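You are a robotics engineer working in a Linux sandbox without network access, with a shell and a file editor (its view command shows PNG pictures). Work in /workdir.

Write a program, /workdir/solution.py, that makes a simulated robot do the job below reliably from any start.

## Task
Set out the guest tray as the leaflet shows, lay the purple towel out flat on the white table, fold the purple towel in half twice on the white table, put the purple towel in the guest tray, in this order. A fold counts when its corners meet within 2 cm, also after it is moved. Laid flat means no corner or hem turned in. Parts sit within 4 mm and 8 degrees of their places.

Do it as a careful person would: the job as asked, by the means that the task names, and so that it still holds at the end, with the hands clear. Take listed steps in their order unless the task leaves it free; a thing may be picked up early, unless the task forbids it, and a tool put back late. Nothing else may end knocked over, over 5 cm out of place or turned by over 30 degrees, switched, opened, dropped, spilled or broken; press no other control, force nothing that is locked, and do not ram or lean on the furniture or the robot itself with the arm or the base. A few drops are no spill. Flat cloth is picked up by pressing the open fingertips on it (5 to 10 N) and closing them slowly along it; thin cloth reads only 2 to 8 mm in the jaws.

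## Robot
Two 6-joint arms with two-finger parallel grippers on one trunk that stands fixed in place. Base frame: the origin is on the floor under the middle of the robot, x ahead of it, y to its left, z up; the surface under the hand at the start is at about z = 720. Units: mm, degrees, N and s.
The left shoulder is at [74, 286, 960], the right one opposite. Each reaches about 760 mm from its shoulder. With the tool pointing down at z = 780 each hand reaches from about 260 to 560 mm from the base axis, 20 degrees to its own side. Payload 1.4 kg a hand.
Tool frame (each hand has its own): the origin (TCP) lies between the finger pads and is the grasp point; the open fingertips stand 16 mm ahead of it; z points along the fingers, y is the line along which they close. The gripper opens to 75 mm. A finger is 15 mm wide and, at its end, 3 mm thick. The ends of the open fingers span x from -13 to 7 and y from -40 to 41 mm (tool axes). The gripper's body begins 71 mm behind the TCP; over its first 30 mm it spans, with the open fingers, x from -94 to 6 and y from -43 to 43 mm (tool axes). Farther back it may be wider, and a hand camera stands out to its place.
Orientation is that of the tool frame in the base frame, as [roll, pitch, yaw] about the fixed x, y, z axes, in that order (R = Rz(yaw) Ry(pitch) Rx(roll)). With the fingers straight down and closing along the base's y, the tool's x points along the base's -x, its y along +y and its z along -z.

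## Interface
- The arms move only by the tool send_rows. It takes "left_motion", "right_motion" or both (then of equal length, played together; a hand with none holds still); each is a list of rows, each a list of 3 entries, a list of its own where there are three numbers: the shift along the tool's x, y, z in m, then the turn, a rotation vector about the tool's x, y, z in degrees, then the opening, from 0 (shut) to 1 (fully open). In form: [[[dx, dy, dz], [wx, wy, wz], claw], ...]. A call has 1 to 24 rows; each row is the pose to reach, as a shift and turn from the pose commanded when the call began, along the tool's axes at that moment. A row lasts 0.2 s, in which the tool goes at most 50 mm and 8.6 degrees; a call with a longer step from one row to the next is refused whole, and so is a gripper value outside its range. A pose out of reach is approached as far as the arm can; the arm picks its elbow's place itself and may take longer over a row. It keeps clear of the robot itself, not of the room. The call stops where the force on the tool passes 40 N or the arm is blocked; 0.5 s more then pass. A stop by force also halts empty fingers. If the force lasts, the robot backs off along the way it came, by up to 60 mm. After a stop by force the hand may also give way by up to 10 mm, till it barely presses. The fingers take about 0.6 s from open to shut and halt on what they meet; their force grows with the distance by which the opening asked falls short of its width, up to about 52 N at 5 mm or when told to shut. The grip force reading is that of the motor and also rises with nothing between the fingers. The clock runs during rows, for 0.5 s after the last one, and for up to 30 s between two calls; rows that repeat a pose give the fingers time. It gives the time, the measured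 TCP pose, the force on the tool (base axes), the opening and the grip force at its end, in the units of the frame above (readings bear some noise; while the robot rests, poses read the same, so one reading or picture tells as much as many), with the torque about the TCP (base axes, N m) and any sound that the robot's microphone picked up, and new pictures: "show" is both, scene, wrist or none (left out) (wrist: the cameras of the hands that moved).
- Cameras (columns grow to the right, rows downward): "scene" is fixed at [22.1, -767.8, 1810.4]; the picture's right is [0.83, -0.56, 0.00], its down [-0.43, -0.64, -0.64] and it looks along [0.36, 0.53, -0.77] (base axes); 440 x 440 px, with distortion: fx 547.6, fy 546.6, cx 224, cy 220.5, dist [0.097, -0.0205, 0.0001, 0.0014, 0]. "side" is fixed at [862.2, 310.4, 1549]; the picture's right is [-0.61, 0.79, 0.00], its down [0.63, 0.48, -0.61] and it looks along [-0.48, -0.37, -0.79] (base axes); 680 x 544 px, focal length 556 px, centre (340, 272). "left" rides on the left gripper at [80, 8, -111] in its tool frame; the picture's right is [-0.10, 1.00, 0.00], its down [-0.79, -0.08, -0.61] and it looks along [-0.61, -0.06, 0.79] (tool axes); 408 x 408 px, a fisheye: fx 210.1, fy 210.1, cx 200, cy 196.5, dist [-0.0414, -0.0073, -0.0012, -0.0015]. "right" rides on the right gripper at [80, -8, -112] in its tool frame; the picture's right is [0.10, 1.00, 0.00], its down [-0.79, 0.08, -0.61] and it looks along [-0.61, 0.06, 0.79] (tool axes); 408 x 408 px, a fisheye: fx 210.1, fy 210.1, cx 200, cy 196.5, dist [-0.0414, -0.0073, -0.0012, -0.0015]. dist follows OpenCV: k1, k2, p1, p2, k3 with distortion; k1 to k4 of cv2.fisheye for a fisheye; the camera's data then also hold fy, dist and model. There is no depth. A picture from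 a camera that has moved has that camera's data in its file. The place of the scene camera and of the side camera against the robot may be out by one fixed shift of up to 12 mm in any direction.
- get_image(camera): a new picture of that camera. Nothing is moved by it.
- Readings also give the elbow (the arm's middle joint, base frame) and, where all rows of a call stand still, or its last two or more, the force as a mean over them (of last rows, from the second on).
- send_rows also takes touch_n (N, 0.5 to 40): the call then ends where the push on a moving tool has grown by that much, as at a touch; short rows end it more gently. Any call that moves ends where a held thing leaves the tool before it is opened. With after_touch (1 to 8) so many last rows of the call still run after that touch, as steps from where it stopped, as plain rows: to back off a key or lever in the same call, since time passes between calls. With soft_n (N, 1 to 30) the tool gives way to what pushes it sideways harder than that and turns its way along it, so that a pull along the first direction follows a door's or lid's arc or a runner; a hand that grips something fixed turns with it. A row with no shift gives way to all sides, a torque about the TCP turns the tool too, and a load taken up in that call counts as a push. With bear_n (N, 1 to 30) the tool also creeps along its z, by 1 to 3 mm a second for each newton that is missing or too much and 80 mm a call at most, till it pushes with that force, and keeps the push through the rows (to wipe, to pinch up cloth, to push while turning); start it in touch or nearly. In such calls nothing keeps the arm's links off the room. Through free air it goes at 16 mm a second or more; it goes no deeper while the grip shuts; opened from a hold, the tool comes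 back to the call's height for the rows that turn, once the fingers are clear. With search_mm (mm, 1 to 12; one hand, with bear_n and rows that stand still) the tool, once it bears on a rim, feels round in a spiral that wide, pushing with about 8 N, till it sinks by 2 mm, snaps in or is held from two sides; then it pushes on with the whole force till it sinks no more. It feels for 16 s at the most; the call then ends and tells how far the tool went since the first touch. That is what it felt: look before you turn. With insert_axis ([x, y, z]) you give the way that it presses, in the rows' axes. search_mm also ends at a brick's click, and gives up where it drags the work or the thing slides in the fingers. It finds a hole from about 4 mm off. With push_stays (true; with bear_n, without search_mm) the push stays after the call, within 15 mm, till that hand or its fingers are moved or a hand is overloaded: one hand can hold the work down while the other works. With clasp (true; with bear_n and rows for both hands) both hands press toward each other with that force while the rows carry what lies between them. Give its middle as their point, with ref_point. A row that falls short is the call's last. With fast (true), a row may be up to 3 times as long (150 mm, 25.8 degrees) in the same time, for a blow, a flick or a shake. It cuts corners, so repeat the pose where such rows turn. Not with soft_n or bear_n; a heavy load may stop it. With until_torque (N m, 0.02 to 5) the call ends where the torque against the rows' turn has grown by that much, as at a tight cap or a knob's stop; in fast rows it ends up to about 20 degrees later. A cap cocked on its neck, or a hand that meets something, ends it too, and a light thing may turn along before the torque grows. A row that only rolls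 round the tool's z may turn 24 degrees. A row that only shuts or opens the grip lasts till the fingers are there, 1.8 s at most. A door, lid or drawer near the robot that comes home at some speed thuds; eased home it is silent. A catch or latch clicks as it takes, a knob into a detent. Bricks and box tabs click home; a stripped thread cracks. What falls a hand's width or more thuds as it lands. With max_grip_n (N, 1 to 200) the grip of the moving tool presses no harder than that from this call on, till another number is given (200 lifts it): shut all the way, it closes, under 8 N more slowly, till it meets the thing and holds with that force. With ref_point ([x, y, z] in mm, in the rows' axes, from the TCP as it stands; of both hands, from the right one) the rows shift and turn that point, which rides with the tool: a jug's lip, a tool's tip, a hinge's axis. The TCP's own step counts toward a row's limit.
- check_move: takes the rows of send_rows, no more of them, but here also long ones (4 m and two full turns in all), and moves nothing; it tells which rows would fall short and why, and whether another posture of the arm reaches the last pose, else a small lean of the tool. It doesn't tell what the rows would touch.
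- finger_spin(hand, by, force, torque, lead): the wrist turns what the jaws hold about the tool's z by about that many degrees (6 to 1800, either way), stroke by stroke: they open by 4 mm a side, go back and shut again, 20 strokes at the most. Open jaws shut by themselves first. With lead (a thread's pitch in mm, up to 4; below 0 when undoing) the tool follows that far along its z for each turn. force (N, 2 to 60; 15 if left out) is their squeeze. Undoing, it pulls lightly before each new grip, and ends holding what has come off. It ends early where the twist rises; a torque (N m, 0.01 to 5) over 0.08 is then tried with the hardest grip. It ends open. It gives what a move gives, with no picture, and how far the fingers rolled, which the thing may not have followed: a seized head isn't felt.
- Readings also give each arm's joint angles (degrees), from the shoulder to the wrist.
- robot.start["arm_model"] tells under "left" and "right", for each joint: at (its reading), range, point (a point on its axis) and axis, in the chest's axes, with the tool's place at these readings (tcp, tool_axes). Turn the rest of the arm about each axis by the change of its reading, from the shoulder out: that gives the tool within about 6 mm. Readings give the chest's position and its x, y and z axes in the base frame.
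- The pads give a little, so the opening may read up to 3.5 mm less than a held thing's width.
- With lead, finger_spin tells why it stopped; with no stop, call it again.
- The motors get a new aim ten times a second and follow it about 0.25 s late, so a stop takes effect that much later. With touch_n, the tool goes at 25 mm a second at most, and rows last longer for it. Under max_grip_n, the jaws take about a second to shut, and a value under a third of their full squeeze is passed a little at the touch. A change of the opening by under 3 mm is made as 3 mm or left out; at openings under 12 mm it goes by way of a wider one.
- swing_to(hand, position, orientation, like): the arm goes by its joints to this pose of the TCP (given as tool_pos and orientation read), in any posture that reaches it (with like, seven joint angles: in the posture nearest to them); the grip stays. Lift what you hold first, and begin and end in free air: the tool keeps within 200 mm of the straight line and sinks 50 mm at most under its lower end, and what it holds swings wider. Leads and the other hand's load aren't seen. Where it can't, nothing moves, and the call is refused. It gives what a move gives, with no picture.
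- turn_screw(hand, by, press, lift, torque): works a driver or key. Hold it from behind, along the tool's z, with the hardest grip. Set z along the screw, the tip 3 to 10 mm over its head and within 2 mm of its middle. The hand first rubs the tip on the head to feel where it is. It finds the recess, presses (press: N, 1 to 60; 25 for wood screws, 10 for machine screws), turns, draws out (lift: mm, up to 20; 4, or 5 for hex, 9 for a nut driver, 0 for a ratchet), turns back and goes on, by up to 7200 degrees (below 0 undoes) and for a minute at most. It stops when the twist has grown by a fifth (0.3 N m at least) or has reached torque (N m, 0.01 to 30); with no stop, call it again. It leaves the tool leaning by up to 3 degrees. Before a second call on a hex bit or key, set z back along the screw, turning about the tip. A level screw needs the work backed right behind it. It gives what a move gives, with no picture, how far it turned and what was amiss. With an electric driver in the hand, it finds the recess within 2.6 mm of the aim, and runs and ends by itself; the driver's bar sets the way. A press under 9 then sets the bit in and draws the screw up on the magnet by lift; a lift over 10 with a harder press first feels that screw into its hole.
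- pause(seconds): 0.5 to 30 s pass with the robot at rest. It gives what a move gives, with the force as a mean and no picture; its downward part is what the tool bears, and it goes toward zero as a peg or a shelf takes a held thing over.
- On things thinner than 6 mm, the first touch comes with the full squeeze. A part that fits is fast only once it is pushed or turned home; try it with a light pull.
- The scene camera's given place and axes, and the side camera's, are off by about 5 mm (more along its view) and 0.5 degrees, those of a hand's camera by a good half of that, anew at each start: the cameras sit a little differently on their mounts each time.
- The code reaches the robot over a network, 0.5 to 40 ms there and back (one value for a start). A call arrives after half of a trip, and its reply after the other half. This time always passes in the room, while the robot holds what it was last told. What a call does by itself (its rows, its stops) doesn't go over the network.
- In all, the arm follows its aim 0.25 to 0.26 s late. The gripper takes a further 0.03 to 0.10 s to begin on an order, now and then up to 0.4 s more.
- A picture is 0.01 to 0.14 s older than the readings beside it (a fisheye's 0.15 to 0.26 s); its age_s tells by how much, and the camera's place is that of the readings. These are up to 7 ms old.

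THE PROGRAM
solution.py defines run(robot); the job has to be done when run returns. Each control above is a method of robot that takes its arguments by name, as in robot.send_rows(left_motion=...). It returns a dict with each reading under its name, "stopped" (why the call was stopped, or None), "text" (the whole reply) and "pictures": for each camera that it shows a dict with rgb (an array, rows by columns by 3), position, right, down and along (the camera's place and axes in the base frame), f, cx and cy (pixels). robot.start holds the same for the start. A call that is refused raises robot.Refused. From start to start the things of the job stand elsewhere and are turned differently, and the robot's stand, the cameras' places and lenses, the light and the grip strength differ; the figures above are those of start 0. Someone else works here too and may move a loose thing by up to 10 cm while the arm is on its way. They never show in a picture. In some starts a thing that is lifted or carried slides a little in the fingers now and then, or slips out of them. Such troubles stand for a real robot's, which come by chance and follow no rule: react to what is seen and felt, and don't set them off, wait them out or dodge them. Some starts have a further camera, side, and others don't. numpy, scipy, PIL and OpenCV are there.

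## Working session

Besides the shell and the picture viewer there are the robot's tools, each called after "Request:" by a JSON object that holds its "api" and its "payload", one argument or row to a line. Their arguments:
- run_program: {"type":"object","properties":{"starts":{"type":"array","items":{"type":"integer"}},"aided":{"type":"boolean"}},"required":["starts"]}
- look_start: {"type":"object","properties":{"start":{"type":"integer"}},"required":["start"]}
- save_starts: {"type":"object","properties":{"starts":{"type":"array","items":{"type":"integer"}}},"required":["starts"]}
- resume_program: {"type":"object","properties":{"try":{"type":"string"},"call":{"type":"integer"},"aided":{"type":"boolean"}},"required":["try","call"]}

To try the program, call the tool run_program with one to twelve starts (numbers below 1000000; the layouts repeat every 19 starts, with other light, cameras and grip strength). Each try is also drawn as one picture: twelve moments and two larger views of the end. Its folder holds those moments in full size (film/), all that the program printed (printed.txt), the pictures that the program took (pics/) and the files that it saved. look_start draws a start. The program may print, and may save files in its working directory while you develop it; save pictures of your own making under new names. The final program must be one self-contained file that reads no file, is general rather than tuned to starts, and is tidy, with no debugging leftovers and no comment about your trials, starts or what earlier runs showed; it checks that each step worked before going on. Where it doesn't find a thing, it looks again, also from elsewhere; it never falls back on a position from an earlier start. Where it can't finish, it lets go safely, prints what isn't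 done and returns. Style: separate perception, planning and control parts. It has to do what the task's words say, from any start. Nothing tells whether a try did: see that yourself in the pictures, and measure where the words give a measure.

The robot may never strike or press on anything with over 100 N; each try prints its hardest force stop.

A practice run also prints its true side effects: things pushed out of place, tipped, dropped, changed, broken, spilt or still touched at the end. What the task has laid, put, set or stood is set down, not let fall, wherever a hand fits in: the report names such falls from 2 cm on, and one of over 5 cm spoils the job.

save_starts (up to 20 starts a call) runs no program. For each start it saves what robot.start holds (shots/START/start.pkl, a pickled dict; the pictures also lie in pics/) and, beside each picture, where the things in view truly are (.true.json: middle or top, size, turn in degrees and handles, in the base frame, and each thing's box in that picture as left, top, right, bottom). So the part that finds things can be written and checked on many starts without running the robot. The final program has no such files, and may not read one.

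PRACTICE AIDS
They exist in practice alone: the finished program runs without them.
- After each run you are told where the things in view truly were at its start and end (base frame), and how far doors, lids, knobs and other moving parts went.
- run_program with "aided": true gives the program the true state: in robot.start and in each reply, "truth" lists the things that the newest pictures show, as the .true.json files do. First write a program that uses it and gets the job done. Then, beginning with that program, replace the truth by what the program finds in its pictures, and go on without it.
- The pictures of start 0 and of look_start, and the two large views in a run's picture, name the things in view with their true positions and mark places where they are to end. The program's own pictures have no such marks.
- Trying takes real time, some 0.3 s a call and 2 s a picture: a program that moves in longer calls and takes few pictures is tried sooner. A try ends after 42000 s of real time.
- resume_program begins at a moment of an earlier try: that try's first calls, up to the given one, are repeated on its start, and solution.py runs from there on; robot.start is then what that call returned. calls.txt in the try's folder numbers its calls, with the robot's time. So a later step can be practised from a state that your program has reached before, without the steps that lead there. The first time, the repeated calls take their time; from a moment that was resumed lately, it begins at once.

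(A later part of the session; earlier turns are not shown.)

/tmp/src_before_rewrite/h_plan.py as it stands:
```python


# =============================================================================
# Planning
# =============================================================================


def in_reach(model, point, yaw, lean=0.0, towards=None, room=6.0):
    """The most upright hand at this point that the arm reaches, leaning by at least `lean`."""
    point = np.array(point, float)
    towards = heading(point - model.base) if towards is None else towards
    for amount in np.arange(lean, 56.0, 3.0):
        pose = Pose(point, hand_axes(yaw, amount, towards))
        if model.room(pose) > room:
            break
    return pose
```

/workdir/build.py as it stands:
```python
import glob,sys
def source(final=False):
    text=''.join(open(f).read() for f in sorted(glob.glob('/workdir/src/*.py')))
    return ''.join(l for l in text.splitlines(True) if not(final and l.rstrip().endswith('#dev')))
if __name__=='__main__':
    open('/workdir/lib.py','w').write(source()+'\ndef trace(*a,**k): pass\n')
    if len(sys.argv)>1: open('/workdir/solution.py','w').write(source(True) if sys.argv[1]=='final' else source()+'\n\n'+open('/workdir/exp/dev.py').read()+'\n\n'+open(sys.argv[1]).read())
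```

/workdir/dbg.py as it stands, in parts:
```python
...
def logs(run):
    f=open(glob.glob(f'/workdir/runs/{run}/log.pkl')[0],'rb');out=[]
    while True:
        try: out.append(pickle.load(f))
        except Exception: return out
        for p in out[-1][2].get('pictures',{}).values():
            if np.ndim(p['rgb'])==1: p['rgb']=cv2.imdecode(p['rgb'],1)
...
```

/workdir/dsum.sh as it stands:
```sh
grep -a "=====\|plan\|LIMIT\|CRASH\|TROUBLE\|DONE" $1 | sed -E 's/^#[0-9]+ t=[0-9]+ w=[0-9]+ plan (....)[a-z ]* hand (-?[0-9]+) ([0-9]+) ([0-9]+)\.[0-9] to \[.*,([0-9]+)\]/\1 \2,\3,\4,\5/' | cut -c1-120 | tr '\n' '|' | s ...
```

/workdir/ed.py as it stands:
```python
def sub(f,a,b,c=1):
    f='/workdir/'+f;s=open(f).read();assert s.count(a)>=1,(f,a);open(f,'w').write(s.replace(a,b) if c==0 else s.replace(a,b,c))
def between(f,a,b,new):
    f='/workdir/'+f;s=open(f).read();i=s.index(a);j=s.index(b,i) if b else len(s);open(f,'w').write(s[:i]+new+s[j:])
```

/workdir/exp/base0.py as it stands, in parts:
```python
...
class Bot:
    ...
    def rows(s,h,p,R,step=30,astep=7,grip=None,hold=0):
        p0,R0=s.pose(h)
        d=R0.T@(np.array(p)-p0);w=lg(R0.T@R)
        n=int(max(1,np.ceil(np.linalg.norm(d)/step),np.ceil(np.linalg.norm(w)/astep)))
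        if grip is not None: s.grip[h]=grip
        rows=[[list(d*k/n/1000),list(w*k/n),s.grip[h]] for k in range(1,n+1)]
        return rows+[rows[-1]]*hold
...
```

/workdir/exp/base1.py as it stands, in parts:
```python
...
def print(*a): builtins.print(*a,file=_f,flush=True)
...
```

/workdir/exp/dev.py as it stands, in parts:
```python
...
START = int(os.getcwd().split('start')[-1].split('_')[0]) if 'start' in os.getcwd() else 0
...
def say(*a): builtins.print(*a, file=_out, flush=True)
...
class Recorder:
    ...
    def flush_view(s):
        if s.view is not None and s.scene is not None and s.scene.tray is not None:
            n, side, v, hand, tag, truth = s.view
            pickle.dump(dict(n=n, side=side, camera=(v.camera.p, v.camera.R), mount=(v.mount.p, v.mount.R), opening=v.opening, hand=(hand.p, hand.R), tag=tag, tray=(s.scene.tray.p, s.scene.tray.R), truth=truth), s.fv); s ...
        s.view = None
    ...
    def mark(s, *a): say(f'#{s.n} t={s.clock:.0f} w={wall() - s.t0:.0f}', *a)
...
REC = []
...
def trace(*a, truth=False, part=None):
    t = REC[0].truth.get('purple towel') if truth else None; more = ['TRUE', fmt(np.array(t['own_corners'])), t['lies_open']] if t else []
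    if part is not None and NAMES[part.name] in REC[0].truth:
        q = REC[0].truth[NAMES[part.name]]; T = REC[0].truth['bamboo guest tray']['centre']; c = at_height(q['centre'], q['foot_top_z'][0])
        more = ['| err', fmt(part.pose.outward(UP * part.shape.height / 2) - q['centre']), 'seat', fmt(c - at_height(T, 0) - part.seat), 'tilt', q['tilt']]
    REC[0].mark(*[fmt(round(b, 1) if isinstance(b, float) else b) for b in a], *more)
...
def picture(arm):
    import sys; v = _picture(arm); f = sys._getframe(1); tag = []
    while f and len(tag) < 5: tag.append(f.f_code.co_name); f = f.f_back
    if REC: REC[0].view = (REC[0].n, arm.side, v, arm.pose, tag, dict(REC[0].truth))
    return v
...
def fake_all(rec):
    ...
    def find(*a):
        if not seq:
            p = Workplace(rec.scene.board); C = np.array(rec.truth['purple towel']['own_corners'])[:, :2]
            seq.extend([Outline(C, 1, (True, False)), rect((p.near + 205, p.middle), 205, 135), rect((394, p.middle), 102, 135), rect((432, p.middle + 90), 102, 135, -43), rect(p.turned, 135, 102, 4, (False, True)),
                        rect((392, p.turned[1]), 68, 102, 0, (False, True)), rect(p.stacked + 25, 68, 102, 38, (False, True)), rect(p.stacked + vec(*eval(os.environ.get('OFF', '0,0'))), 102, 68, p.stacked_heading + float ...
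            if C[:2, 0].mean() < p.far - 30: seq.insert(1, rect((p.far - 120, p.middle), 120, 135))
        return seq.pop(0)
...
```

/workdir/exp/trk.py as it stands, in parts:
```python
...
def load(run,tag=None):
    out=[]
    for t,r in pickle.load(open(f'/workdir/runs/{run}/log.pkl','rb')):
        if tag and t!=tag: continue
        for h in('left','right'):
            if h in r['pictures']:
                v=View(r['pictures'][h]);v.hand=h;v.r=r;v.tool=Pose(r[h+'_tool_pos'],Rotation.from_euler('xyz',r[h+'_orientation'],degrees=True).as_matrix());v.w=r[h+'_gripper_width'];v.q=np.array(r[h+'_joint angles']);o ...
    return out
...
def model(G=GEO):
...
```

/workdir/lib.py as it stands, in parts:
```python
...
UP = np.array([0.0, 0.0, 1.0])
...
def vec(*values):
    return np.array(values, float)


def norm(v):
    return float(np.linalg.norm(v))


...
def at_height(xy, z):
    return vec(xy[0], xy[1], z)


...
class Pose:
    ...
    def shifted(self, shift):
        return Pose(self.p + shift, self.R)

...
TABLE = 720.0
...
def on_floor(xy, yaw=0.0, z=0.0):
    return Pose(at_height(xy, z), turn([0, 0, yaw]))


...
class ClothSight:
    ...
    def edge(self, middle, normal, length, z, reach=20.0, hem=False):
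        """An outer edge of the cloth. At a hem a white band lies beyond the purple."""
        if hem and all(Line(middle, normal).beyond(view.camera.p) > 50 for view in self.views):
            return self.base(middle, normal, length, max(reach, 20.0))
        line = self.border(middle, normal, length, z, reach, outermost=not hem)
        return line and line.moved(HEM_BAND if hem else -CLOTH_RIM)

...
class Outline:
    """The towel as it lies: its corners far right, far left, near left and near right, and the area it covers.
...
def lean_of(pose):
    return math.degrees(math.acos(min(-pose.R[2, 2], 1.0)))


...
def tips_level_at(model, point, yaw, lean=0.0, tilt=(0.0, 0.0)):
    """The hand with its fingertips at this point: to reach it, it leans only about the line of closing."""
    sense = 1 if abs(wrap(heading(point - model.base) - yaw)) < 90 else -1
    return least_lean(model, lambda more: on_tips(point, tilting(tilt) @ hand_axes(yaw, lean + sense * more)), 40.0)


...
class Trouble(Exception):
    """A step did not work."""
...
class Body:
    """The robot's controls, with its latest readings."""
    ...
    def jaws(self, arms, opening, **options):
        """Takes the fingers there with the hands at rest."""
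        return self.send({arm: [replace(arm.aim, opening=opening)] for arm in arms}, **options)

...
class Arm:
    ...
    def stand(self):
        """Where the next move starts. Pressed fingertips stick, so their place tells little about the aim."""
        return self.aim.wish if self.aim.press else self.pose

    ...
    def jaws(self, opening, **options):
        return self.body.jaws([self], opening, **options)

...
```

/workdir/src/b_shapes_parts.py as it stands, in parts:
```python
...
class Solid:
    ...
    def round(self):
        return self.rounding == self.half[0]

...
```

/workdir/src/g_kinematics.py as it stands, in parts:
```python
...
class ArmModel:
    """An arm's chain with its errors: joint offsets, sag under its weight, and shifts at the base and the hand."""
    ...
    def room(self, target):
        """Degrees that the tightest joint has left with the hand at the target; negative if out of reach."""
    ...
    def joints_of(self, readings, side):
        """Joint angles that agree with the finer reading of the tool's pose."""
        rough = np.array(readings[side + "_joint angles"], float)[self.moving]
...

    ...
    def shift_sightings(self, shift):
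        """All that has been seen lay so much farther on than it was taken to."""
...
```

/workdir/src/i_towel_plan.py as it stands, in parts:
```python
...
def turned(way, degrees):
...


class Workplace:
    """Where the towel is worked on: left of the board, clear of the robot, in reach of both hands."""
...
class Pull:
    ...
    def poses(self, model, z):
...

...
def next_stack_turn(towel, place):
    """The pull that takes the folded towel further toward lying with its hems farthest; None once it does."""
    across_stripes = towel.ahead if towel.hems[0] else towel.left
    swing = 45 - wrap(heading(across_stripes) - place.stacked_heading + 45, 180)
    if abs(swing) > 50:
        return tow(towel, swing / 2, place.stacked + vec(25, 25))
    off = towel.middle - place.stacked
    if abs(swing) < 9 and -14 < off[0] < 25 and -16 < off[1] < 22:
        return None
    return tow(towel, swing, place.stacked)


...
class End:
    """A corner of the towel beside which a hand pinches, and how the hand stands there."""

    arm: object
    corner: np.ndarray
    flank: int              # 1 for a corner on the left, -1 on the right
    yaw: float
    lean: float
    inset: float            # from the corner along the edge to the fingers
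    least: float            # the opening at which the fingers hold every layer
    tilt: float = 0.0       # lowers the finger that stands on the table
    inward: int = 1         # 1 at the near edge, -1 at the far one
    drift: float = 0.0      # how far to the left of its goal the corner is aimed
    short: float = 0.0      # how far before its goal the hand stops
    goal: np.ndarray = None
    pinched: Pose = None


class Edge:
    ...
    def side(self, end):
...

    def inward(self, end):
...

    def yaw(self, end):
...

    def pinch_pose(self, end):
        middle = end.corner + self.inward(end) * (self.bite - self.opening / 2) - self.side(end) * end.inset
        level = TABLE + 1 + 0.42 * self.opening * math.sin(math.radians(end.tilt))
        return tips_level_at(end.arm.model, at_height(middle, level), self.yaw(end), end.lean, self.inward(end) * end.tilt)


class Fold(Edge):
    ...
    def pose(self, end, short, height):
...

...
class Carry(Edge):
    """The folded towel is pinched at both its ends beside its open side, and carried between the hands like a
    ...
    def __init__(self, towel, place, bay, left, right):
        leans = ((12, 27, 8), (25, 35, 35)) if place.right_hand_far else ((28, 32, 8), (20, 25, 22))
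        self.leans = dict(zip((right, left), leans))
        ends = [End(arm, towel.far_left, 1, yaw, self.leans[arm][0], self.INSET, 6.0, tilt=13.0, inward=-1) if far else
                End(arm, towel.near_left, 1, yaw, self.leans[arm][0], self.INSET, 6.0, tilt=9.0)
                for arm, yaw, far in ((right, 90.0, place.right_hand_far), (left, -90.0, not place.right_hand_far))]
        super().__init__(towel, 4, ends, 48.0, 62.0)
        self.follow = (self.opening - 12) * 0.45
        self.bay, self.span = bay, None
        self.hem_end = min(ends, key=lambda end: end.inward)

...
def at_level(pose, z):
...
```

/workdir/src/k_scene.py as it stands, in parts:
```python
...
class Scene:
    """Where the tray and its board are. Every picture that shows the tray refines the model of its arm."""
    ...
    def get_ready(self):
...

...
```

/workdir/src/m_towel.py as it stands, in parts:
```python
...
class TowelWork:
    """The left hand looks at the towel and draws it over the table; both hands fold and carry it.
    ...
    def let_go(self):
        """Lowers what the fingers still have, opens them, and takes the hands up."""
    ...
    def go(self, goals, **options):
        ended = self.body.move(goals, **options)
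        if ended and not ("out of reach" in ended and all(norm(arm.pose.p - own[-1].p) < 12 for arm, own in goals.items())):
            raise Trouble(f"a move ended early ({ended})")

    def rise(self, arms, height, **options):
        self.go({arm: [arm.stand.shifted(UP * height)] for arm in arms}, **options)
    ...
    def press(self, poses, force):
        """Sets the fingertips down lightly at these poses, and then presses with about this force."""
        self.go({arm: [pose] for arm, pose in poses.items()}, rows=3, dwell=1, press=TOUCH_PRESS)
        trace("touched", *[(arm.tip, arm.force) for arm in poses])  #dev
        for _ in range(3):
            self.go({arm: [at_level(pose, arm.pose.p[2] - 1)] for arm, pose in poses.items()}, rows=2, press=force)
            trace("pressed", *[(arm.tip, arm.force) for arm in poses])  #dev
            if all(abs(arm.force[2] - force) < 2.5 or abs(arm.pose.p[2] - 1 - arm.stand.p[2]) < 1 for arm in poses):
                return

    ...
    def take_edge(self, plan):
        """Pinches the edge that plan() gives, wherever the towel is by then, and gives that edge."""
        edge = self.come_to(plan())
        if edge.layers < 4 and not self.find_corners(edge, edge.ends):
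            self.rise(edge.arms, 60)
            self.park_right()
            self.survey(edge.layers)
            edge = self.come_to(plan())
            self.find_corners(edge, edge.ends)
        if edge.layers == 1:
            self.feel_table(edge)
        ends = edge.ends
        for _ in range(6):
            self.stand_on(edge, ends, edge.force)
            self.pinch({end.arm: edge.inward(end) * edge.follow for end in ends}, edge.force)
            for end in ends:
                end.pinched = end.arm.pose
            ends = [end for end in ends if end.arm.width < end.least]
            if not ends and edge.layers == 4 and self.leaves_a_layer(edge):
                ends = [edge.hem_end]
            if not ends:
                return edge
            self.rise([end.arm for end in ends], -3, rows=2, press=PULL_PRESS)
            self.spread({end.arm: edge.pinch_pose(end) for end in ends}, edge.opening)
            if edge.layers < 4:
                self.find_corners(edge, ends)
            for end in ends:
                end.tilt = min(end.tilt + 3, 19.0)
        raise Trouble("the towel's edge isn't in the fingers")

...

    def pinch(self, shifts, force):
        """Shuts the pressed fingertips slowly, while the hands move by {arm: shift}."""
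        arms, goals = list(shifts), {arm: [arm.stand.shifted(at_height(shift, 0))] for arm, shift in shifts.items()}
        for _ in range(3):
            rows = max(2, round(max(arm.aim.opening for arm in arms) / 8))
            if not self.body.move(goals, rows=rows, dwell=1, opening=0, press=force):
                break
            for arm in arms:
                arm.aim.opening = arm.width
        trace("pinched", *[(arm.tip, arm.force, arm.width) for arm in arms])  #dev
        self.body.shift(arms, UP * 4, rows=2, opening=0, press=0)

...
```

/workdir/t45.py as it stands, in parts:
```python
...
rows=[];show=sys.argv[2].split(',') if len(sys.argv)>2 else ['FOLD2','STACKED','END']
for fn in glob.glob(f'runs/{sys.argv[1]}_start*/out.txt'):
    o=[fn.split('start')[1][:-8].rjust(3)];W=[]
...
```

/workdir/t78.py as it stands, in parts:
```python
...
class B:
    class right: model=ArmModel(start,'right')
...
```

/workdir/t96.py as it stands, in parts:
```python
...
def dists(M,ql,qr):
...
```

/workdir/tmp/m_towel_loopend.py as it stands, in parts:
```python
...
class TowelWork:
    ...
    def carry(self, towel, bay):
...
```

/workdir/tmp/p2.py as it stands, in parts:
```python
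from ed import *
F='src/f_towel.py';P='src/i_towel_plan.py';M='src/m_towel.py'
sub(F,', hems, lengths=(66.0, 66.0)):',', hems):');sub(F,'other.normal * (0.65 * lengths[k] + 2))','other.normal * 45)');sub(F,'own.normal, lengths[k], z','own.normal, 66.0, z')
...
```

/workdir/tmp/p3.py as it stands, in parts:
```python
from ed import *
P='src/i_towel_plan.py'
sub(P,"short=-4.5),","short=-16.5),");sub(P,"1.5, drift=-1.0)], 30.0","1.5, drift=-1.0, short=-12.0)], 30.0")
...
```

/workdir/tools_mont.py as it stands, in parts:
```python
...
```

```bash
cd /workdir && cat t96.py; cat > t112.py <<'E'
from dbg import *
from t96 import dists
import sys,re
for k in range(171,183):
    run=f'{sys.argv[1]}_start{k}';log=logs(run);st=log[0][2];m={h:ArmModel(st,h) for h in('left','right')}
    out=open(f'runs/{run}/out.txt').read();a=re.search(r'#(\d+) .*TOWEL STACKED',out)
    if not a: continue
    n0=int(a[1]);rows=[]
    for n in range(n0+1,min(n0+12,len(log))):
        name,kw,res=log[n]
        if name!='send_rows': continue
        q={h:m[h].joints_of(res,h) for h in m};d=dists(m,q['left'],q['right'])[0]
        rows.append(f"{n}:{d[0]:.0f}{d[1][:2]}/{d[2][:2]} F{np.linalg.norm(res['left_force']):.0f},{np.linalg.norm(res['right_force']):.0f}"+('*' if res['stopped'] or any('reach' in x for x in res) else ''))
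    print(k,' '.join(rows[2:]))
E
python t112.py 045
```

```text
from dbg import *
import sys
def segs(m,q):
    h,P,A=m.chain(q);return {'up':(P[1],P[2]),'fore':(P[2],P[3]),'wr':(P[3],P[4]),'roll':(P[4],h.outward((-44,0,-110))),'body':(h.outward((-75,0,-85)),h.outward((-13,0,-85))),'cam':(h.outward((70,0,-120)),h.outward((85,0,-110)))}
def sd(a,b):
    t=np.linspace(0,1,25)[:,None];X=a[0]+(a[1]-a[0])*t;Y=b[0]+(b[1]-b[0])*t;return np.linalg.norm(X[:,None]-Y[None],axis=2).min()
def dists(M,ql,qr):
    l,r=segs(M['left'],ql),segs(M['right'],qr);return sorted((round(sd(l[a],r[b])),a,b) for a in l for b in r)
if __name__=='__main__':
  for run in sys.argv[1:]:
    log=logs(run);M={h:ArmModel(log[0][2],h) for h in('left','right')}
    for n,(name,kw,res) in enumerate(log):
        if name!='send_rows': continue
        ev=[k for k in res if 'out of reach' in k and 'other arm' in str(res[k])]
        q={h:M[h].joints_of(res,h) for h in M};d=dists(M,q['left'],q['right'])
        if ev or (n>140 and d[0][0]<130): print(run,n,'MEET' if ev else '    ',d[:4])
171 349:179up/ro F1,1 350:188up/wr F1,2 351:189up/ro F3,8 352:189up/wr F10,8 353:171fo/ro F10,12 354:166fo/ro F3,2 355:165fo/ro F9,2 356:167fo/ro F7,1 357:171fo/ro F1,1
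172 405:220ro/bo F2,3 406:215ro/bo F2,0 407:213ro/bo F1,1 408:212bo/bo F13,3 409:212bo/bo F18,12 410:212bo/bo F20,14 411:174bo/bo F24,12 412:169bo/bo F5,5
173 338:215bo/bo F1,3 339:217bo/bo F1,1 340:218bo/bo F2,3 341:217bo/bo F8,6 342:217bo/bo F8,12* 343:217bo/bo F8,16* 344:217bo/bo F8,22* 345:185bo/bo F7,6* 346:177bo/bo F13,12
174 354:210ro/bo F1,1 355:209ro/bo F1,3 356:209ro/bo F7,6 357:209ro/bo F16,11 358:171ro/bo F11,12 359:169bo/bo F2,5 360:168bo/bo F1,11 361:179bo/bo F0,9 362:179ro/bo F1,2
175 350:197ro/bo F2,3 351:197ro/bo F1,2 352:197ro/bo F1,2 353:198ro/bo F6,5 354:199ro/bo F14,11 355:198ro/bo F15,12 356:161ro/bo F17,11 357:156ro/bo F2,4 358:156ro/bo F2,7
176 416:217bo/bo F1,2 417:214bo/bo F3,2 418:215bo/bo F10,4 419:215bo/bo F17,13* 420:216bo/bo F17,20* 421:216bo/bo F15,25* 422:215bo/bo F2,5* 423:174bo/bo F14,11 424:170bo/bo F2,4
177 403:197ro/bo F1,3 404:197ro/bo F2,2 405:197ro/bo F13,7 406:197ro/bo F10,10 407:188ro/bo F2,2* 408:155ro/bo F12,12 409:151ro/bo F2,4 410:151ro/bo F1,7 411:169ro/bo F1,6
178 402:159up/wr F1,2 403:168up/wr F2,1 404:171up/wr F2,6 405:171up/wr F10,11 406:162bo/bo F9,11 407:159bo/bo F2,4 408:157fo/ro F6,2 409:160fo/ro F6,1 410:162fo/ro F1,2
179 350:201ro/bo F1,4 351:204ro/bo F1,5 352:201ro/bo F12,3 353:201ro/bo F20,12 354:202ro/bo F22,11 355:160ro/bo F17,12 356:159ro/bo F4,3 357:158ro/bo F3,8 358:172ro/bo F3,7
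180 408:141up/ro F1,1 409:154up/wr F2,4 410:153up/wr F1,1 411:155up/wr F4,6 412:155up/wr F8,11 413:155up/wr F10,13 414:159fo/ro F11,11 415:154fo/ro F3,3 416:153fo/ro F8,3
182 369:191fo/ro F1,1 370:199fo/ro F1,1 371:201fo/ro F2,9 372:200fo/ro F9,11 373:175bo/bo F11,11 374:173bo/bo F2,1 375:172fo/ro F7,2 376:174fo/ro F7,2 377:179fo/ro F2,1
```

```bash
cd /workdir && for k in 172 173 176 177 179; do awk '/TOWEL STACKED/{f=1} f' runs/045_start$k/out.txt | sed -E "s/ w=[0-9]+//; s/^/$k /" | sed -n 2,9p | grep -E "touched|pressed|pinched|   #" | cut -c1-260; done; python - <<'E'
from dbg import *
for k,n in((177,407),(176,422),(173,345)):
    r=logs(f'045_start{k}')[n][2];print(k,r['stopped'],r['left_tool_pos'],r['left_orientation'],r['left_joint angles'],r['right_tool_pos'],r['right_joint angles'])
E
```

```text
172 #408 t=711 touched [445,134,730] [0,1,2] | [285,186,729] [-1,2,13] |
172 #409 t=712 pressed [444,134,728] [0,-2,12] | [284,186,728] [-1,0,18] |
172 #410 t=713 pressed [444,134,728] [0,-3,14] | [284,187,728] [-1,2,20] |
172 #411 t=716 pinched [429,141,730] [2,-2,12] 11.5 | [306,179,728] [-5,3,23] 9.0 |
172 #419 t=730 touched [430,-62,751] [-1,-1,7] | [303,-68,750] [-2,0,7] |
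173 #341 t=610 touched [444,110,731] [1,-1,6] | [269,143,728] [0,0,8] |
173    #342 t=610.5  ["left hand out of reach, approached as far as the arm can:row 2 (row 2: the arm would meet the robot's body; short by 8.0 mm and"]
173 #342 t=610 pressed [444,109,730] [-2,-1,12] | [268,144,728] [-1,-1,8] |
173    #343 t=611.3  ["left hand out of reach, approached as far as the arm can:row 1 (row 1: the arm would meet the robot's body; short by 11.0 mm an"]
173 #343 t=611 pressed [444,109,728] [-5,-5,15] | [268,144,728] [0,0,8] |
173    #344 t=612.0  ["left hand out of reach, approached as far as the arm can:row 1 (row 1: the arm would meet the robot's body; short by 11.0 mm an"]
173 #344 t=612 pressed [443,108,727] [-3,-3,21] | [269,144,728] [-1,1,8] |
173    #345 t=614.9 stopped in row 9 (right hand): the arm was blocked; the commanded pose is now the measured 
176 #418 t=747 touched [424,81,732] [0,-2,4] | [260,113,728] [-2,2,10] |
176    #419 t=748.3  ["left hand out of reach, approached as far as the arm can:row 2 (row 2: the arm would meet the robot's body; short by 4.0 mm and"]
176 #419 t=748 pressed [423,80,730] [-2,-3,12] | [259,113,728] [-2,3,17] |
176    #420 t=749.3  ["left hand out of reach, approached as far as the arm can:row 1 (row 1: the arm would meet the robot's body; short by 10.0 mm an"]
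176 #420 t=749 pressed [422,79,730] [-4,-6,18] | [259,113,728] [-2,2,17] |
176    #421 t=750.1  ["left hand out of reach, approached as far as the arm can:row 1 (row 1: the arm would meet the robot's body; short by 10.0 mm an"]
176 #421 t=750 pressed [422,79,729] [-5,-7,23] | [260,113,728] [-1,2,15] |
176    #422 t=751.1 stopped in row 2 (right hand): the force on the tool passed its limit at 40 N (the reading 
177 #405 t=734 touched [433,150,733] [1,2,7] | [266,207,730] [-3,2,12] |
177 #406 t=735 pressed [433,149,731] [0,-1,10] | [266,207,729] [-1,0,10] |
177    #407 t=735.7 stopped in row 3 (left hand): the force on the tool passed its limit at 40 N (the readings 
177 #408 t=738 pinched [417,161,735] [2,0,12] 9.3 | [292,196,731] [-2,0,11] 10.9 |
177 #416 t=748 touched [433,149,734] [-3,-2,5] |
177 #417 t=749 pressed [433,148,733] [0,-1,8] |
177 #418 t=751 pinched [417,160,735] [2,0,10] 8.6 |
179 #352 t=608 touched [435,115,731] [0,-1,3] | [258,145,728] [-2,3,11] |
179 #353 t=609 pressed [435,115,728] [1,0,12] | [258,145,727] [-3,3,20] |
179 #354 t=610 pressed [435,115,728] [0,0,11] | [258,145,727] [-2,3,21] |
179 #355 t=613 pinched [415,119,732] [2,-1,12] 9.4 | [285,138,729] [-4,1,17] 10.8 |
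179 #363 t=622 touched [434,114,732] [-4,-3,4] |
179 #364 t=623 pressed [433,114,730] [1,-1,12] |
179 #365 t=624 pressed [433,114,730] [1,-1,14] |
177 stopped in row 3 (left hand): the force on the tool passed its limit at 40 N (the readings are from after the stop); the commanded pose is now the measured one [272.5, 197.9, 738.8] [169.3, 23.9, 70.0] [19.2, 16.7, 0.0, 155.4, -3.4, 66.4, -86.1] [416.7, 132.2, 751.1] [44.6, 71.1, 0.0, 47.2, 40.6, 65.4, -17.4]
176 stopped in row 2 (right hand): the force on the tool passed its limit at 40 N (the readings are from after the stop); the commanded pose is now the measured one [266.5, 179.2, 748.8] [162.7, 25.7, 73.3] [25.1, 12.2, 0.0, 162.8, -17.5, 68.5, -73.3] [428.2, 145.6, 736.3] [43.5, 74.0, 0.0, 46.9, 34.0, 59.2, -23.9]
173 stopped in row 9 (right hand): the arm was blocked; the commanded pose is now the measured one [285.8, 159.3, 755.5] [161.6, 28.3, 72.1] [25.8, 13.7, 0.0, 158.0, -15.8, 66.3, -72.3] [416.8, 142.8, 751.7] [43.4, 67.9, 0.0, 56.9, 28.4, 57.4, -20.0]
```

```bash
cd /workdir && cat > t113.py <<'E'
from dbg import *
import sys,re
for d in sorted(glob.glob(f'runs/{sys.argv[1]}_start*')):
    run=d[5:];log=logs(run)
    out=open(f'runs/{run}/out.txt').read();i=out.find('TOWEL STACKED')
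    if i<0: continue
    a=re.search(r'#(\d+) .*touched (\[.*?\]) .*\| (\[.*?\])',out[i:]);n=int(a[1]);r=log[n][2];r2=log[n+1][2]
    print(run[-3:],re.search(r'variant (\S+)',out)[1],'own',a[2],a[3],'read R',np.round(r['right_tool_pos']),'L',np.round(r['left_tool_pos']),'R J3',r['right_joint angles'][3],'L J',r['left_joint angles'][3:5],np.round(r['left_orientation']),any('reach' in x for x in r2))
E
python t113.py 045; python t113.py 041; sed -n 1,60p src/h_plan.py
```

```text
171 60.7 own [279,202,734] [452,242,727] read R [289. 181. 746.] L [461. 240. 744.] R J3 78.7 L J [81.8, 50.9] [-166.   18.  110.] False
172 12.7 own [445,134,730] [285,186,729] read R [430. 169. 751.] L [279. 223. 750.] R J3 46.5 L J [161.9, -8.5] [161.  21.  64.] False
173 -29.3 own [444,110,731] [269,143,728] read R [430. 138. 749.] L [259. 166. 752.] R J3 46.8 L J [162.6, -16.6] [164.  28.  74.] True
174 -89.3 own [434,81,730] [263,120,728] read R [443.  61. 744.] L [273. 116. 740.] R J3 46.0 L J [148.0, -7.9] [170.  25.  74.] False
175 0.7 own [432,121,731] [264,177,728] read R [433. 118. 748.] L [268. 184. 740.] R J3 47.3 L J [154.7, -3.1] [170.  25.  69.] False
176 -125.3 own [424,81,732] [260,113,728] read R [427. 143. 736.] L [262. 181. 748.] R J3 46.4 L J [163.3, -16.6] [164.  25.  74.] True
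177 18.7 own [433,150,733] [266,207,730] read R [423. 129. 750.] L [263. 202. 739.] R J3 46.9 L J [156.0, -1.6] [171.  24.  71.] False
178 90.7 own [281,219,730] [451,261,727] read R [292. 228. 747.] L [459. 276. 744.] R J3 62.0 L J [86.9, 48.1] [-169.   19.  106.] False
179 -17.3 own [435,115,731] [258,145,728] read R [429. 138. 752.] L [259. 163. 745.] R J3 47.3 L J [159.4, -14.4] [168.  27.  77.] False
180 96.7 own [302,232,732] [481,274,728] read R [300. 238. 751.] L [491. 284. 743.] R J3 57.6 L J [70.6, 58.1] [-167.   20.  107.] False
182 30.7 own [273,163,731] [450,207,728] read R [286. 122. 742.] L [458. 188. 746.] R J3 97.0 L J [77.6, 52.2] [-164.   16.  111.] False
152 (-1, own [272,175,731] [448,219,730] read R [274. 160. 748.] L [448. 227. 745.] R J3 85.4 L J [94.8, 38.6] [-172.   18.  108.] False
153 (-1, own [276,171,731] [444,214,728] read R [271. 168. 750.] L [449. 217. 748.] R J3 87.1 L J [105.2, 26.1] [180.  21. 101.] False
154 (-1, own [430,135,727] [270,184,728] read R [427. 136. 751.] L [272. 180. 750.] R J3 47.4 L J [156.1, -3.8] [166.  26.  66.] False
155 (-1, own [431,79,727] [265,136,729] read R [434.  69. 746.] L [268. 142. 741.] R J3 47.3 L J [148.2, -0.2] [173.  25.  69.] False
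156 (-1, own [430,120,728] [260,167,728] read R [432. 120. 752.] L [265. 173. 740.] R J3 46.2 L J [152.3, -0.5] [173.  25.  72.] False
157 (-1, own [426,101,730] [279,138,729] read R [431.  90. 742.] L [282. 128. 748.] R J3 47.5 L J [149.9, -7.7] [167.  26.  68.] False
159 (-1, own [279,237,731] [448,278,729] read R [282. 237. 750.] L [447. 283. 745.] R J3 55.3 L J [97.8, 38.8] [-174.   20.  104.] False
161 (-1, own [302,225,731] [477,267,730] read R [298. 225. 753.] L [478. 274. 745.] R J3 61.9 L J [86.2, 44.8] [-173.   20.  104.] False
162 (-1, own [432,97,728] [261,138,729] read R [428. 101. 751.] L [265. 150. 738.] R J3 48.2 L J [148.2, 0.5] [175.  23.  74.] False
167 (-1, own [438,99,730] [265,137,729] read R [439.  90. 748.] L [271. 148. 740.] R J3 47.0 L J [148.7, -1.8] [174.  24.  76.] False
168 (-1, own [278,235,731] [440,278,730] read R [272. 240. 756.] L [440. 283. 747.] R J3 59.9 L J [100.8, 36.9] [-173.   21.  107.] False
169 (-1, own [433,90,730] [265,138,730] read R [432.  87. 748.] L [267. 144. 743.] R J3 47.7 L J [150.3, -2.9] [171.  25.  70.] False


# =============================================================================
# Planning: hand poses
# =============================================================================


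def least_lean(model, pose_at, most=50.0):
    """The pose_at(lean) with the least lean that the arm reaches with room to spare, or else the roomiest."""
    rooms = []
    for lean in np.arange(0.0, most + 1, 5.0):
        rooms.append(model.room(pose_at(lean)))
        if rooms[-1] > 5:
            low, high = max(lean - 5, 0), lean
            while high - low > 1:
                middle = (low + high) / 2
                low, high = (low, middle) if model.room(pose_at(middle)) > 5 else (middle, high)
            return pose_at(high)
    return pose_at(5.0 * np.argmax(rooms))


def lean_of(pose):
    return math.degrees(math.acos(min(-pose.R[2, 2], 1.0)))


def leaning_out(model, point, axes, lean):
    """These axes with the fingers swung away from the arm's shoulder."""
    outward = direction(heading(point - model.base))
    return turn(vec(outward[1], -outward[0], 0) * lean) @ axes


def in_reach(model, point, yaw, lean=0.0):
    """The hand at this point, leaning outward as far as the arm needs."""
    point = np.array(point, float)
    return least_lean(model, lambda more: Pose(point, leaning_out(model, point, hand_axes(yaw, lean), more)))


def on_tips(point, axes):
    return Pose(point - axes[:, 2] * FINGERTIP + UP * 6 * abs(axes[2, 0]), axes)


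def tilting(tilt):
    """Raises the finger toward `tilt`, by turning the hand so many degrees as that vector is long."""
    return turn((tilt[1], -tilt[0], 0))


def tips_at(model, point, yaw, lean=0.0, tilt=(0.0, 0.0)):
    """The hand with its fingertips at this point, leaning outward as far as the arm needs."""
    return least_lean(model, lambda more: on_tips(point, leaning_out(model, point, tilting(tilt) @ hand_axes(yaw, lean), more)))


def tips_level_at(model, point, yaw, lean=0.0, tilt=(0.0, 0.0)):
    """The hand with its fingertips at this point: to reach it, it leans only about the line of closing."""
    sense = 1 if abs(wrap(heading(point - model.base) - yaw)) < 90 else -1
    return least_lean(model, lambda more: on_tips(point, tilting(tilt) @ hand_axes(yaw, lean + sense * more)), 40.0)
```

```bash
cd /workdir && python - <<'E'
from ed import *
f='src/i_towel_plan.py'
sub(f,'''    inward: int = 1 ''','''    tip_over: float = 0.0   # more tilt that keeps it there while the fingers shut
    inward: int = 1 ''')
sub(f,'''    def pinch_pose(self, end):
        middle = end.corner + self.inward(end) * (self.bite - self.opening / 2) - self.side(end) * end.inset
        level = TABLE + 1 + 0.42 * self.opening * math.sin(math.radians(end.tilt))
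        return tips_level_at(end.arm.model, at_height(middle, level), self.yaw(end), end.lean, self.inward(end) * end.tilt)
''','''    def pinch_pose(self, end, shut=False):
        middle = end.corner + self.inward(end) * (self.bite - self.opening / 2 + shut * self.follow) - self.side(end) * end.inset
        level = TABLE + 1 + 0.42 * self.opening * math.sin(math.radians(end.tilt))
        tilt = self.inward(end) * (end.tilt + shut * end.tip_over)
        return tips_level_at(end.arm.model, at_height(middle, level), self.yaw(end), end.lean, tilt)

    def shut_pose(self, end):
        """Where the hand goes while it shuts, from the height at which it has come to stand."""
        return self.pinch_pose(end, True).shifted(UP * (end.arm.stand.p[2] - self.pinch_pose(end).p[2]))
''')
sub(f,'6.0, tilt=13.0, inward=-1) if far','6.0, tilt=13.0, tip_over=15.0, inward=-1) if far')
sub(f,'self.INSET, 6.0, tilt=9.0)','self.INSET, 6.0, tilt=5.0 if arm is left else 9.0)')
sub(f,'-14 < off[0] < 25','-9 < off[0] < 25')
f='src/m_towel.py'
sub(f,'self.pinch({end.arm: edge.inward(end) * edge.follow for end in ends}, edge.force)','self.pinch({end.arm: [edge.shut_pose(end)] for end in ends}, edge.force)')
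sub(f,'''    def pinch(self, shifts, force):
        """Shuts the pressed fingertips slowly, while the hands move by {arm: shift}."""
        arms, goals = list(shifts), {arm: [arm.stand.shifted(at_height(shift, 0))] for arm, shift in shifts.items()}
''','''    def pinch(self, goals, force):
        """Shuts the pressed fingertips slowly, while the hands move to their goals."""
        arms = list(goals)
''')
sub(f,'''            raise Trouble(f"a move ended early ({ended})")
''','''            raise Trouble(f"a move ended early ({ended})")
        return ended
''')
sub(f,'''            self.go({arm: [at_level(pose, arm.pose.p[2] - 1)] for arm, pose in poses.items()}, rows=2, press=force)
''','''            ended = self.go({arm: [at_level(pose, arm.pose.p[2] - 1)] for arm, pose in poses.items()}, rows=2, press=force)
''')
sub(f,'if all(abs(arm.force[2] - force) < 2.5','if ended or all(abs(arm.force[2] - force) < 2.5')
E
cat > exp/e39.py <<'E'
import glob
VAR = {'A': (13, 0, 48, 62), 'B': (13, 15, 48, 62), 'E': (13, 0, 55, 62), 'D': (13, 15, 55, 68)}
def towel_only(robot):
    rec = Recorder(robot); REC[:] = [rec]; rec.fake = getattr(type(robot), 'fake', False)
    if rec.fake: fake_all(rec)
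    body = Body(rec); scene = Scene(body); towel = TowelWork(body, scene); scene.get_ready()
    old = sorted(glob.glob(f'/workdir/runs/045_start{START}/state*.pkl'), key=lambda f: int(f.split('state')[-1][:-4]))
    if old and not rec.fake:
        S = pickle.load(open(old[0], 'rb')); m = body.right.model; say('inject', len(m.sightings), len(S['right'][6]), scene.first.p - S['tray'][0], scene.tray.p - scene.first.p)
        m.sightings = S['right'][6]; m.shift_sightings(scene.tray.p - S['tray'][0])
    return rec, body, scene, towel
def finish(rec, towel, *steps):
    try:
        for step in steps: step()
    except (Trouble, rec.Refused) as t: rec.mark('STOPPED', t); towel.let_go()
    rec.mark('DONE'); rec.flush_view()
def experiment(robot):
    rec, body, scene, towel = towel_only(robot)
    seq = ['BAEB', 'ABDB', 'EDAB', 'BEDB'][START % 4]; count = [0]; stand, leaves = towel.stand_on, towel.leaves_a_layer
    def stand_on(edge, ends, force):
        if edge.layers == 4:
            v = seq[min(count[0], 3)]; e = edge.hem_end; e.tilt, e.tip_over, edge.bite, edge.opening = VAR[v]; edge.follow = (edge.opening - 12) * .45
            if count[0]: towel.left.picture()
            count[0] += 1; trace('TRIAL', v, e.arm.side, truth=True); body.jaws([x.arm for x in ends], edge.opening)
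        stand(edge, ends, force)
    def leaves_a_layer(carry):
        if leaves(carry): return True
        if count[0] < 4: towel.go({carry.hem_end.arm: [carry.hem_end.pinched]}, stride=15, dwell=1); return True
        return False
    towel.stand_on, towel.leaves_a_layer = stand_on, leaves_a_layer
    finish(rec, towel, towel.lay_flat, towel.fold_twice, towel.put_in_tray)
E
python build.py exp/e39.py && NOPARTS=1 timeout 560 python dry.py 0 3 5 7 2 2>&1 | grep -E "=====|CRASH|TROUBLE|STOPPED|DONE|LIMIT|TRIAL|Error" | cut -c1-260
```

```text
===== 0
   LIMIT 81 right [ 46.  70.  43.  40.  81. -43.] [484. 128. 784.]
   LIMIT 150 right [ 45.  63.  42.  50.  71. -46.] [451. 130. 842.]
#140 t=194 w=32 TRIAL B left TRUE [[713,147,727],[669,414,723],[427,391,725],[495,143,723]] 0.53
#157 t=212 w=34 TRIAL A left TRUE [[713,147,727],[669,414,723],[427,391,725],[495,143,723]] 0.53
#174 t=231 w=37 TRIAL E left TRUE [[713,147,727],[669,414,723],[427,391,725],[495,143,723]] 0.53
#191 t=249 w=39 TRIAL B left TRUE [[713,147,727],[669,414,723],[427,391,725],[495,143,723]] 0.53
#220 t=289 w=44 DONE
===== 3
   LIMIT 12 right [-53.  -2.  98.  80.  90. -53.] [ 182. -519. 1014.]
   LIMIT 83 right [ 38.  68.  42.  56.  81. -51.] [493.  36. 793.]
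#141 t=201 w=31 TRIAL B right TRUE [[630,-70,727],[698,193,723],[467,269,725],[429,14,723]] 0.54
#158 t=219 w=35 TRIAL E right TRUE [[630,-70,727],[698,193,723],[467,269,725],[429,14,723]] 0.54
#175 t=238 w=37 TRIAL D right TRUE [[630,-70,727],[698,193,723],[467,269,725],[429,14,723]] 0.54
#192 t=257 w=40 TRIAL B right TRUE [[630,-70,727],[698,193,723],[467,269,725],[429,14,723]] 0.54
   LIMIT 266 right [ 36.  88.  42.  38.  51. -28.] [427.  72. 635.]
#221 t=297 w=45 DONE
===== 5
   LIMIT 6 left [47. 54. 43. 76. 92. 84.] [380. -98. 901.]
   LIMIT 98 right [ 40.  69.  42.  53.  81. -49.] [485.  55. 783.]
#153 t=214 w=35 TRIAL A right TRUE [[549,-11,727],[681,226,723],[477,358,725],[376,121,723]] 0.54
#170 t=232 w=38 TRIAL B right TRUE [[549,-11,727],[681,226,723],[477,358,725],[376,121,723]] 0.54
#187 t=251 w=41 TRIAL D right TRUE [[549,-11,727],[681,226,723],[477,358,725],[376,121,723]] 0.54
#204 t=270 w=44 TRIAL B right TRUE [[549,-11,727],[681,226,723],[477,358,725],[376,121,723]] 0.54
#233 t=309 w=50 DONE
===== 7
   LIMIT 101 right [ 49.  71.  43.  28.  81. -40.] [484. 179. 787.]
   LIMIT 170 right [ 49.  70.  42.  38.  72. -42.] [443. 176. 788.]
#153 t=214 w=33 TRIAL B left TRUE [[498,149,727],[612,396,723],[398,512,725],[316,268,723]] 0.54
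#170 t=232 w=35 TRIAL E left TRUE [[498,149,727],[612,396,723],[398,512,725],[316,268,723]] 0.54
#187 t=250 w=37 TRIAL D left TRUE [[498,149,727],[612,396,723],[398,512,725],[316,268,723]] 0.54
#204 t=269 w=39 TRIAL B left TRUE [[498,149,727],[612,396,723],[398,512,725],[316,268,723]] 0.54
#233 t=308 w=44 DONE
===== 2
   LIMIT 84 right [ 42.  69.  42.  49.  81. -47.] [486.  82. 786.]
   LIMIT 153 right [ 42.  56.  43.  62.  70. -50.] [449.  78. 887.]
#141 t=198 w=26 TRIAL E right TRUE [[618,57,727],[711,312,723],[489,411,725],[426,160,723]] 0.54
#158 t=217 w=30 TRIAL D right TRUE [[618,57,727],[711,312,723],[489,411,725],[426,160,723]] 0.54
#175 t=235 w=33 TRIAL A right TRUE [[618,57,727],[711,312,723],[489,411,725],[426,160,723]] 0.54
#192 t=254 w=36 TRIAL B right TRUE [[618,57,727],[711,312,723],[489,411,725],[426,160,723]] 0.54
#221 t=293 w=42 DONE
```

```bash
cd /workdir && cat > t114.py <<'E'
from dbg import *
for k,bs in((2,1),(5,-49),(3,-99),(0,51),(7,101)):
    st=pickle.load(open(f'shots/{k}/start.pkl','rb'))
    class A: pass
    L,R=A(),A();L.model,R.model=ArmModel(st,'left'),ArmModel(st,'right')
    for near in (240,290):
      p=Workplace(on_floor((near+175,bs-240)))
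      for off in ((-9,0),(25,22)):
        c=p.stacked+off;t=Outline([c+turned(vec(a*102,b*68),p.stacked_heading) for a,b in((1,-1),(1,1),(-1,1),(-1,-1))],1,(True,False))
        C=Carry(t,p,on_floor((380,-100)),L,R);e=C.hem_end
        print(k,near,off,[(round(lean_of(P)),round(math.degrees(math.asin(P.R[2,0]))),round(e.arm.model.room(P))) for P in(C.pinch_pose(e),C.pinch_pose(e,True))])
E
python t114.py
```

```text
2 240 (-9, 0) [(32, -29, 7), (43, -30, 7)]
2 240 (25, 22) [(41, -38, 5), (50, -38, 5)]
2 290 (-9, 0) [(42, -39, 7), (51, -38, 5)]
2 290 (25, 22) [(53, -50, 5), (30, -11, -1)]
5 240 (-9, 0) [(25, -21, 5), (39, -25, 5)]
5 240 (25, 22) [(35, -32, 7), (47, -34, 7)]
5 290 (-9, 0) [(35, -32, 5), (47, -34, 5)]
5 290 (25, 22) [(47, -44, 6), (56, -43, 6)]
3 240 (-9, 0) [(25, -21, 5), (39, -25, 5)]
3 240 (25, 22) [(35, -32, 5), (46, -33, 5)]
3 290 (-9, 0) [(35, -32, 6), (47, -34, 6)]
3 290 (25, 22) [(47, -44, 7), (56, -43, 7)]
0 240 (-9, 0) [(24, -19, 38), (34, -18, 18)]
0 240 (25, 22) [(24, -19, 30), (34, -18, 8)]
0 290 (-9, 0) [(24, -19, 28), (35, -19, 5)]
0 290 (25, 22) [(24, -19, 15), (49, -36, 5)]
7 240 (-9, 0) [(24, -19, 35), (34, -18, 15)]
7 240 (25, 22) [(24, -19, 27), (35, -19, 5)]
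7 290 (-9, 0) [(24, -19, 25), (39, -25, 5)]
7 290 (25, 22) [(24, -19, 13), (34, -18, -1)]
```

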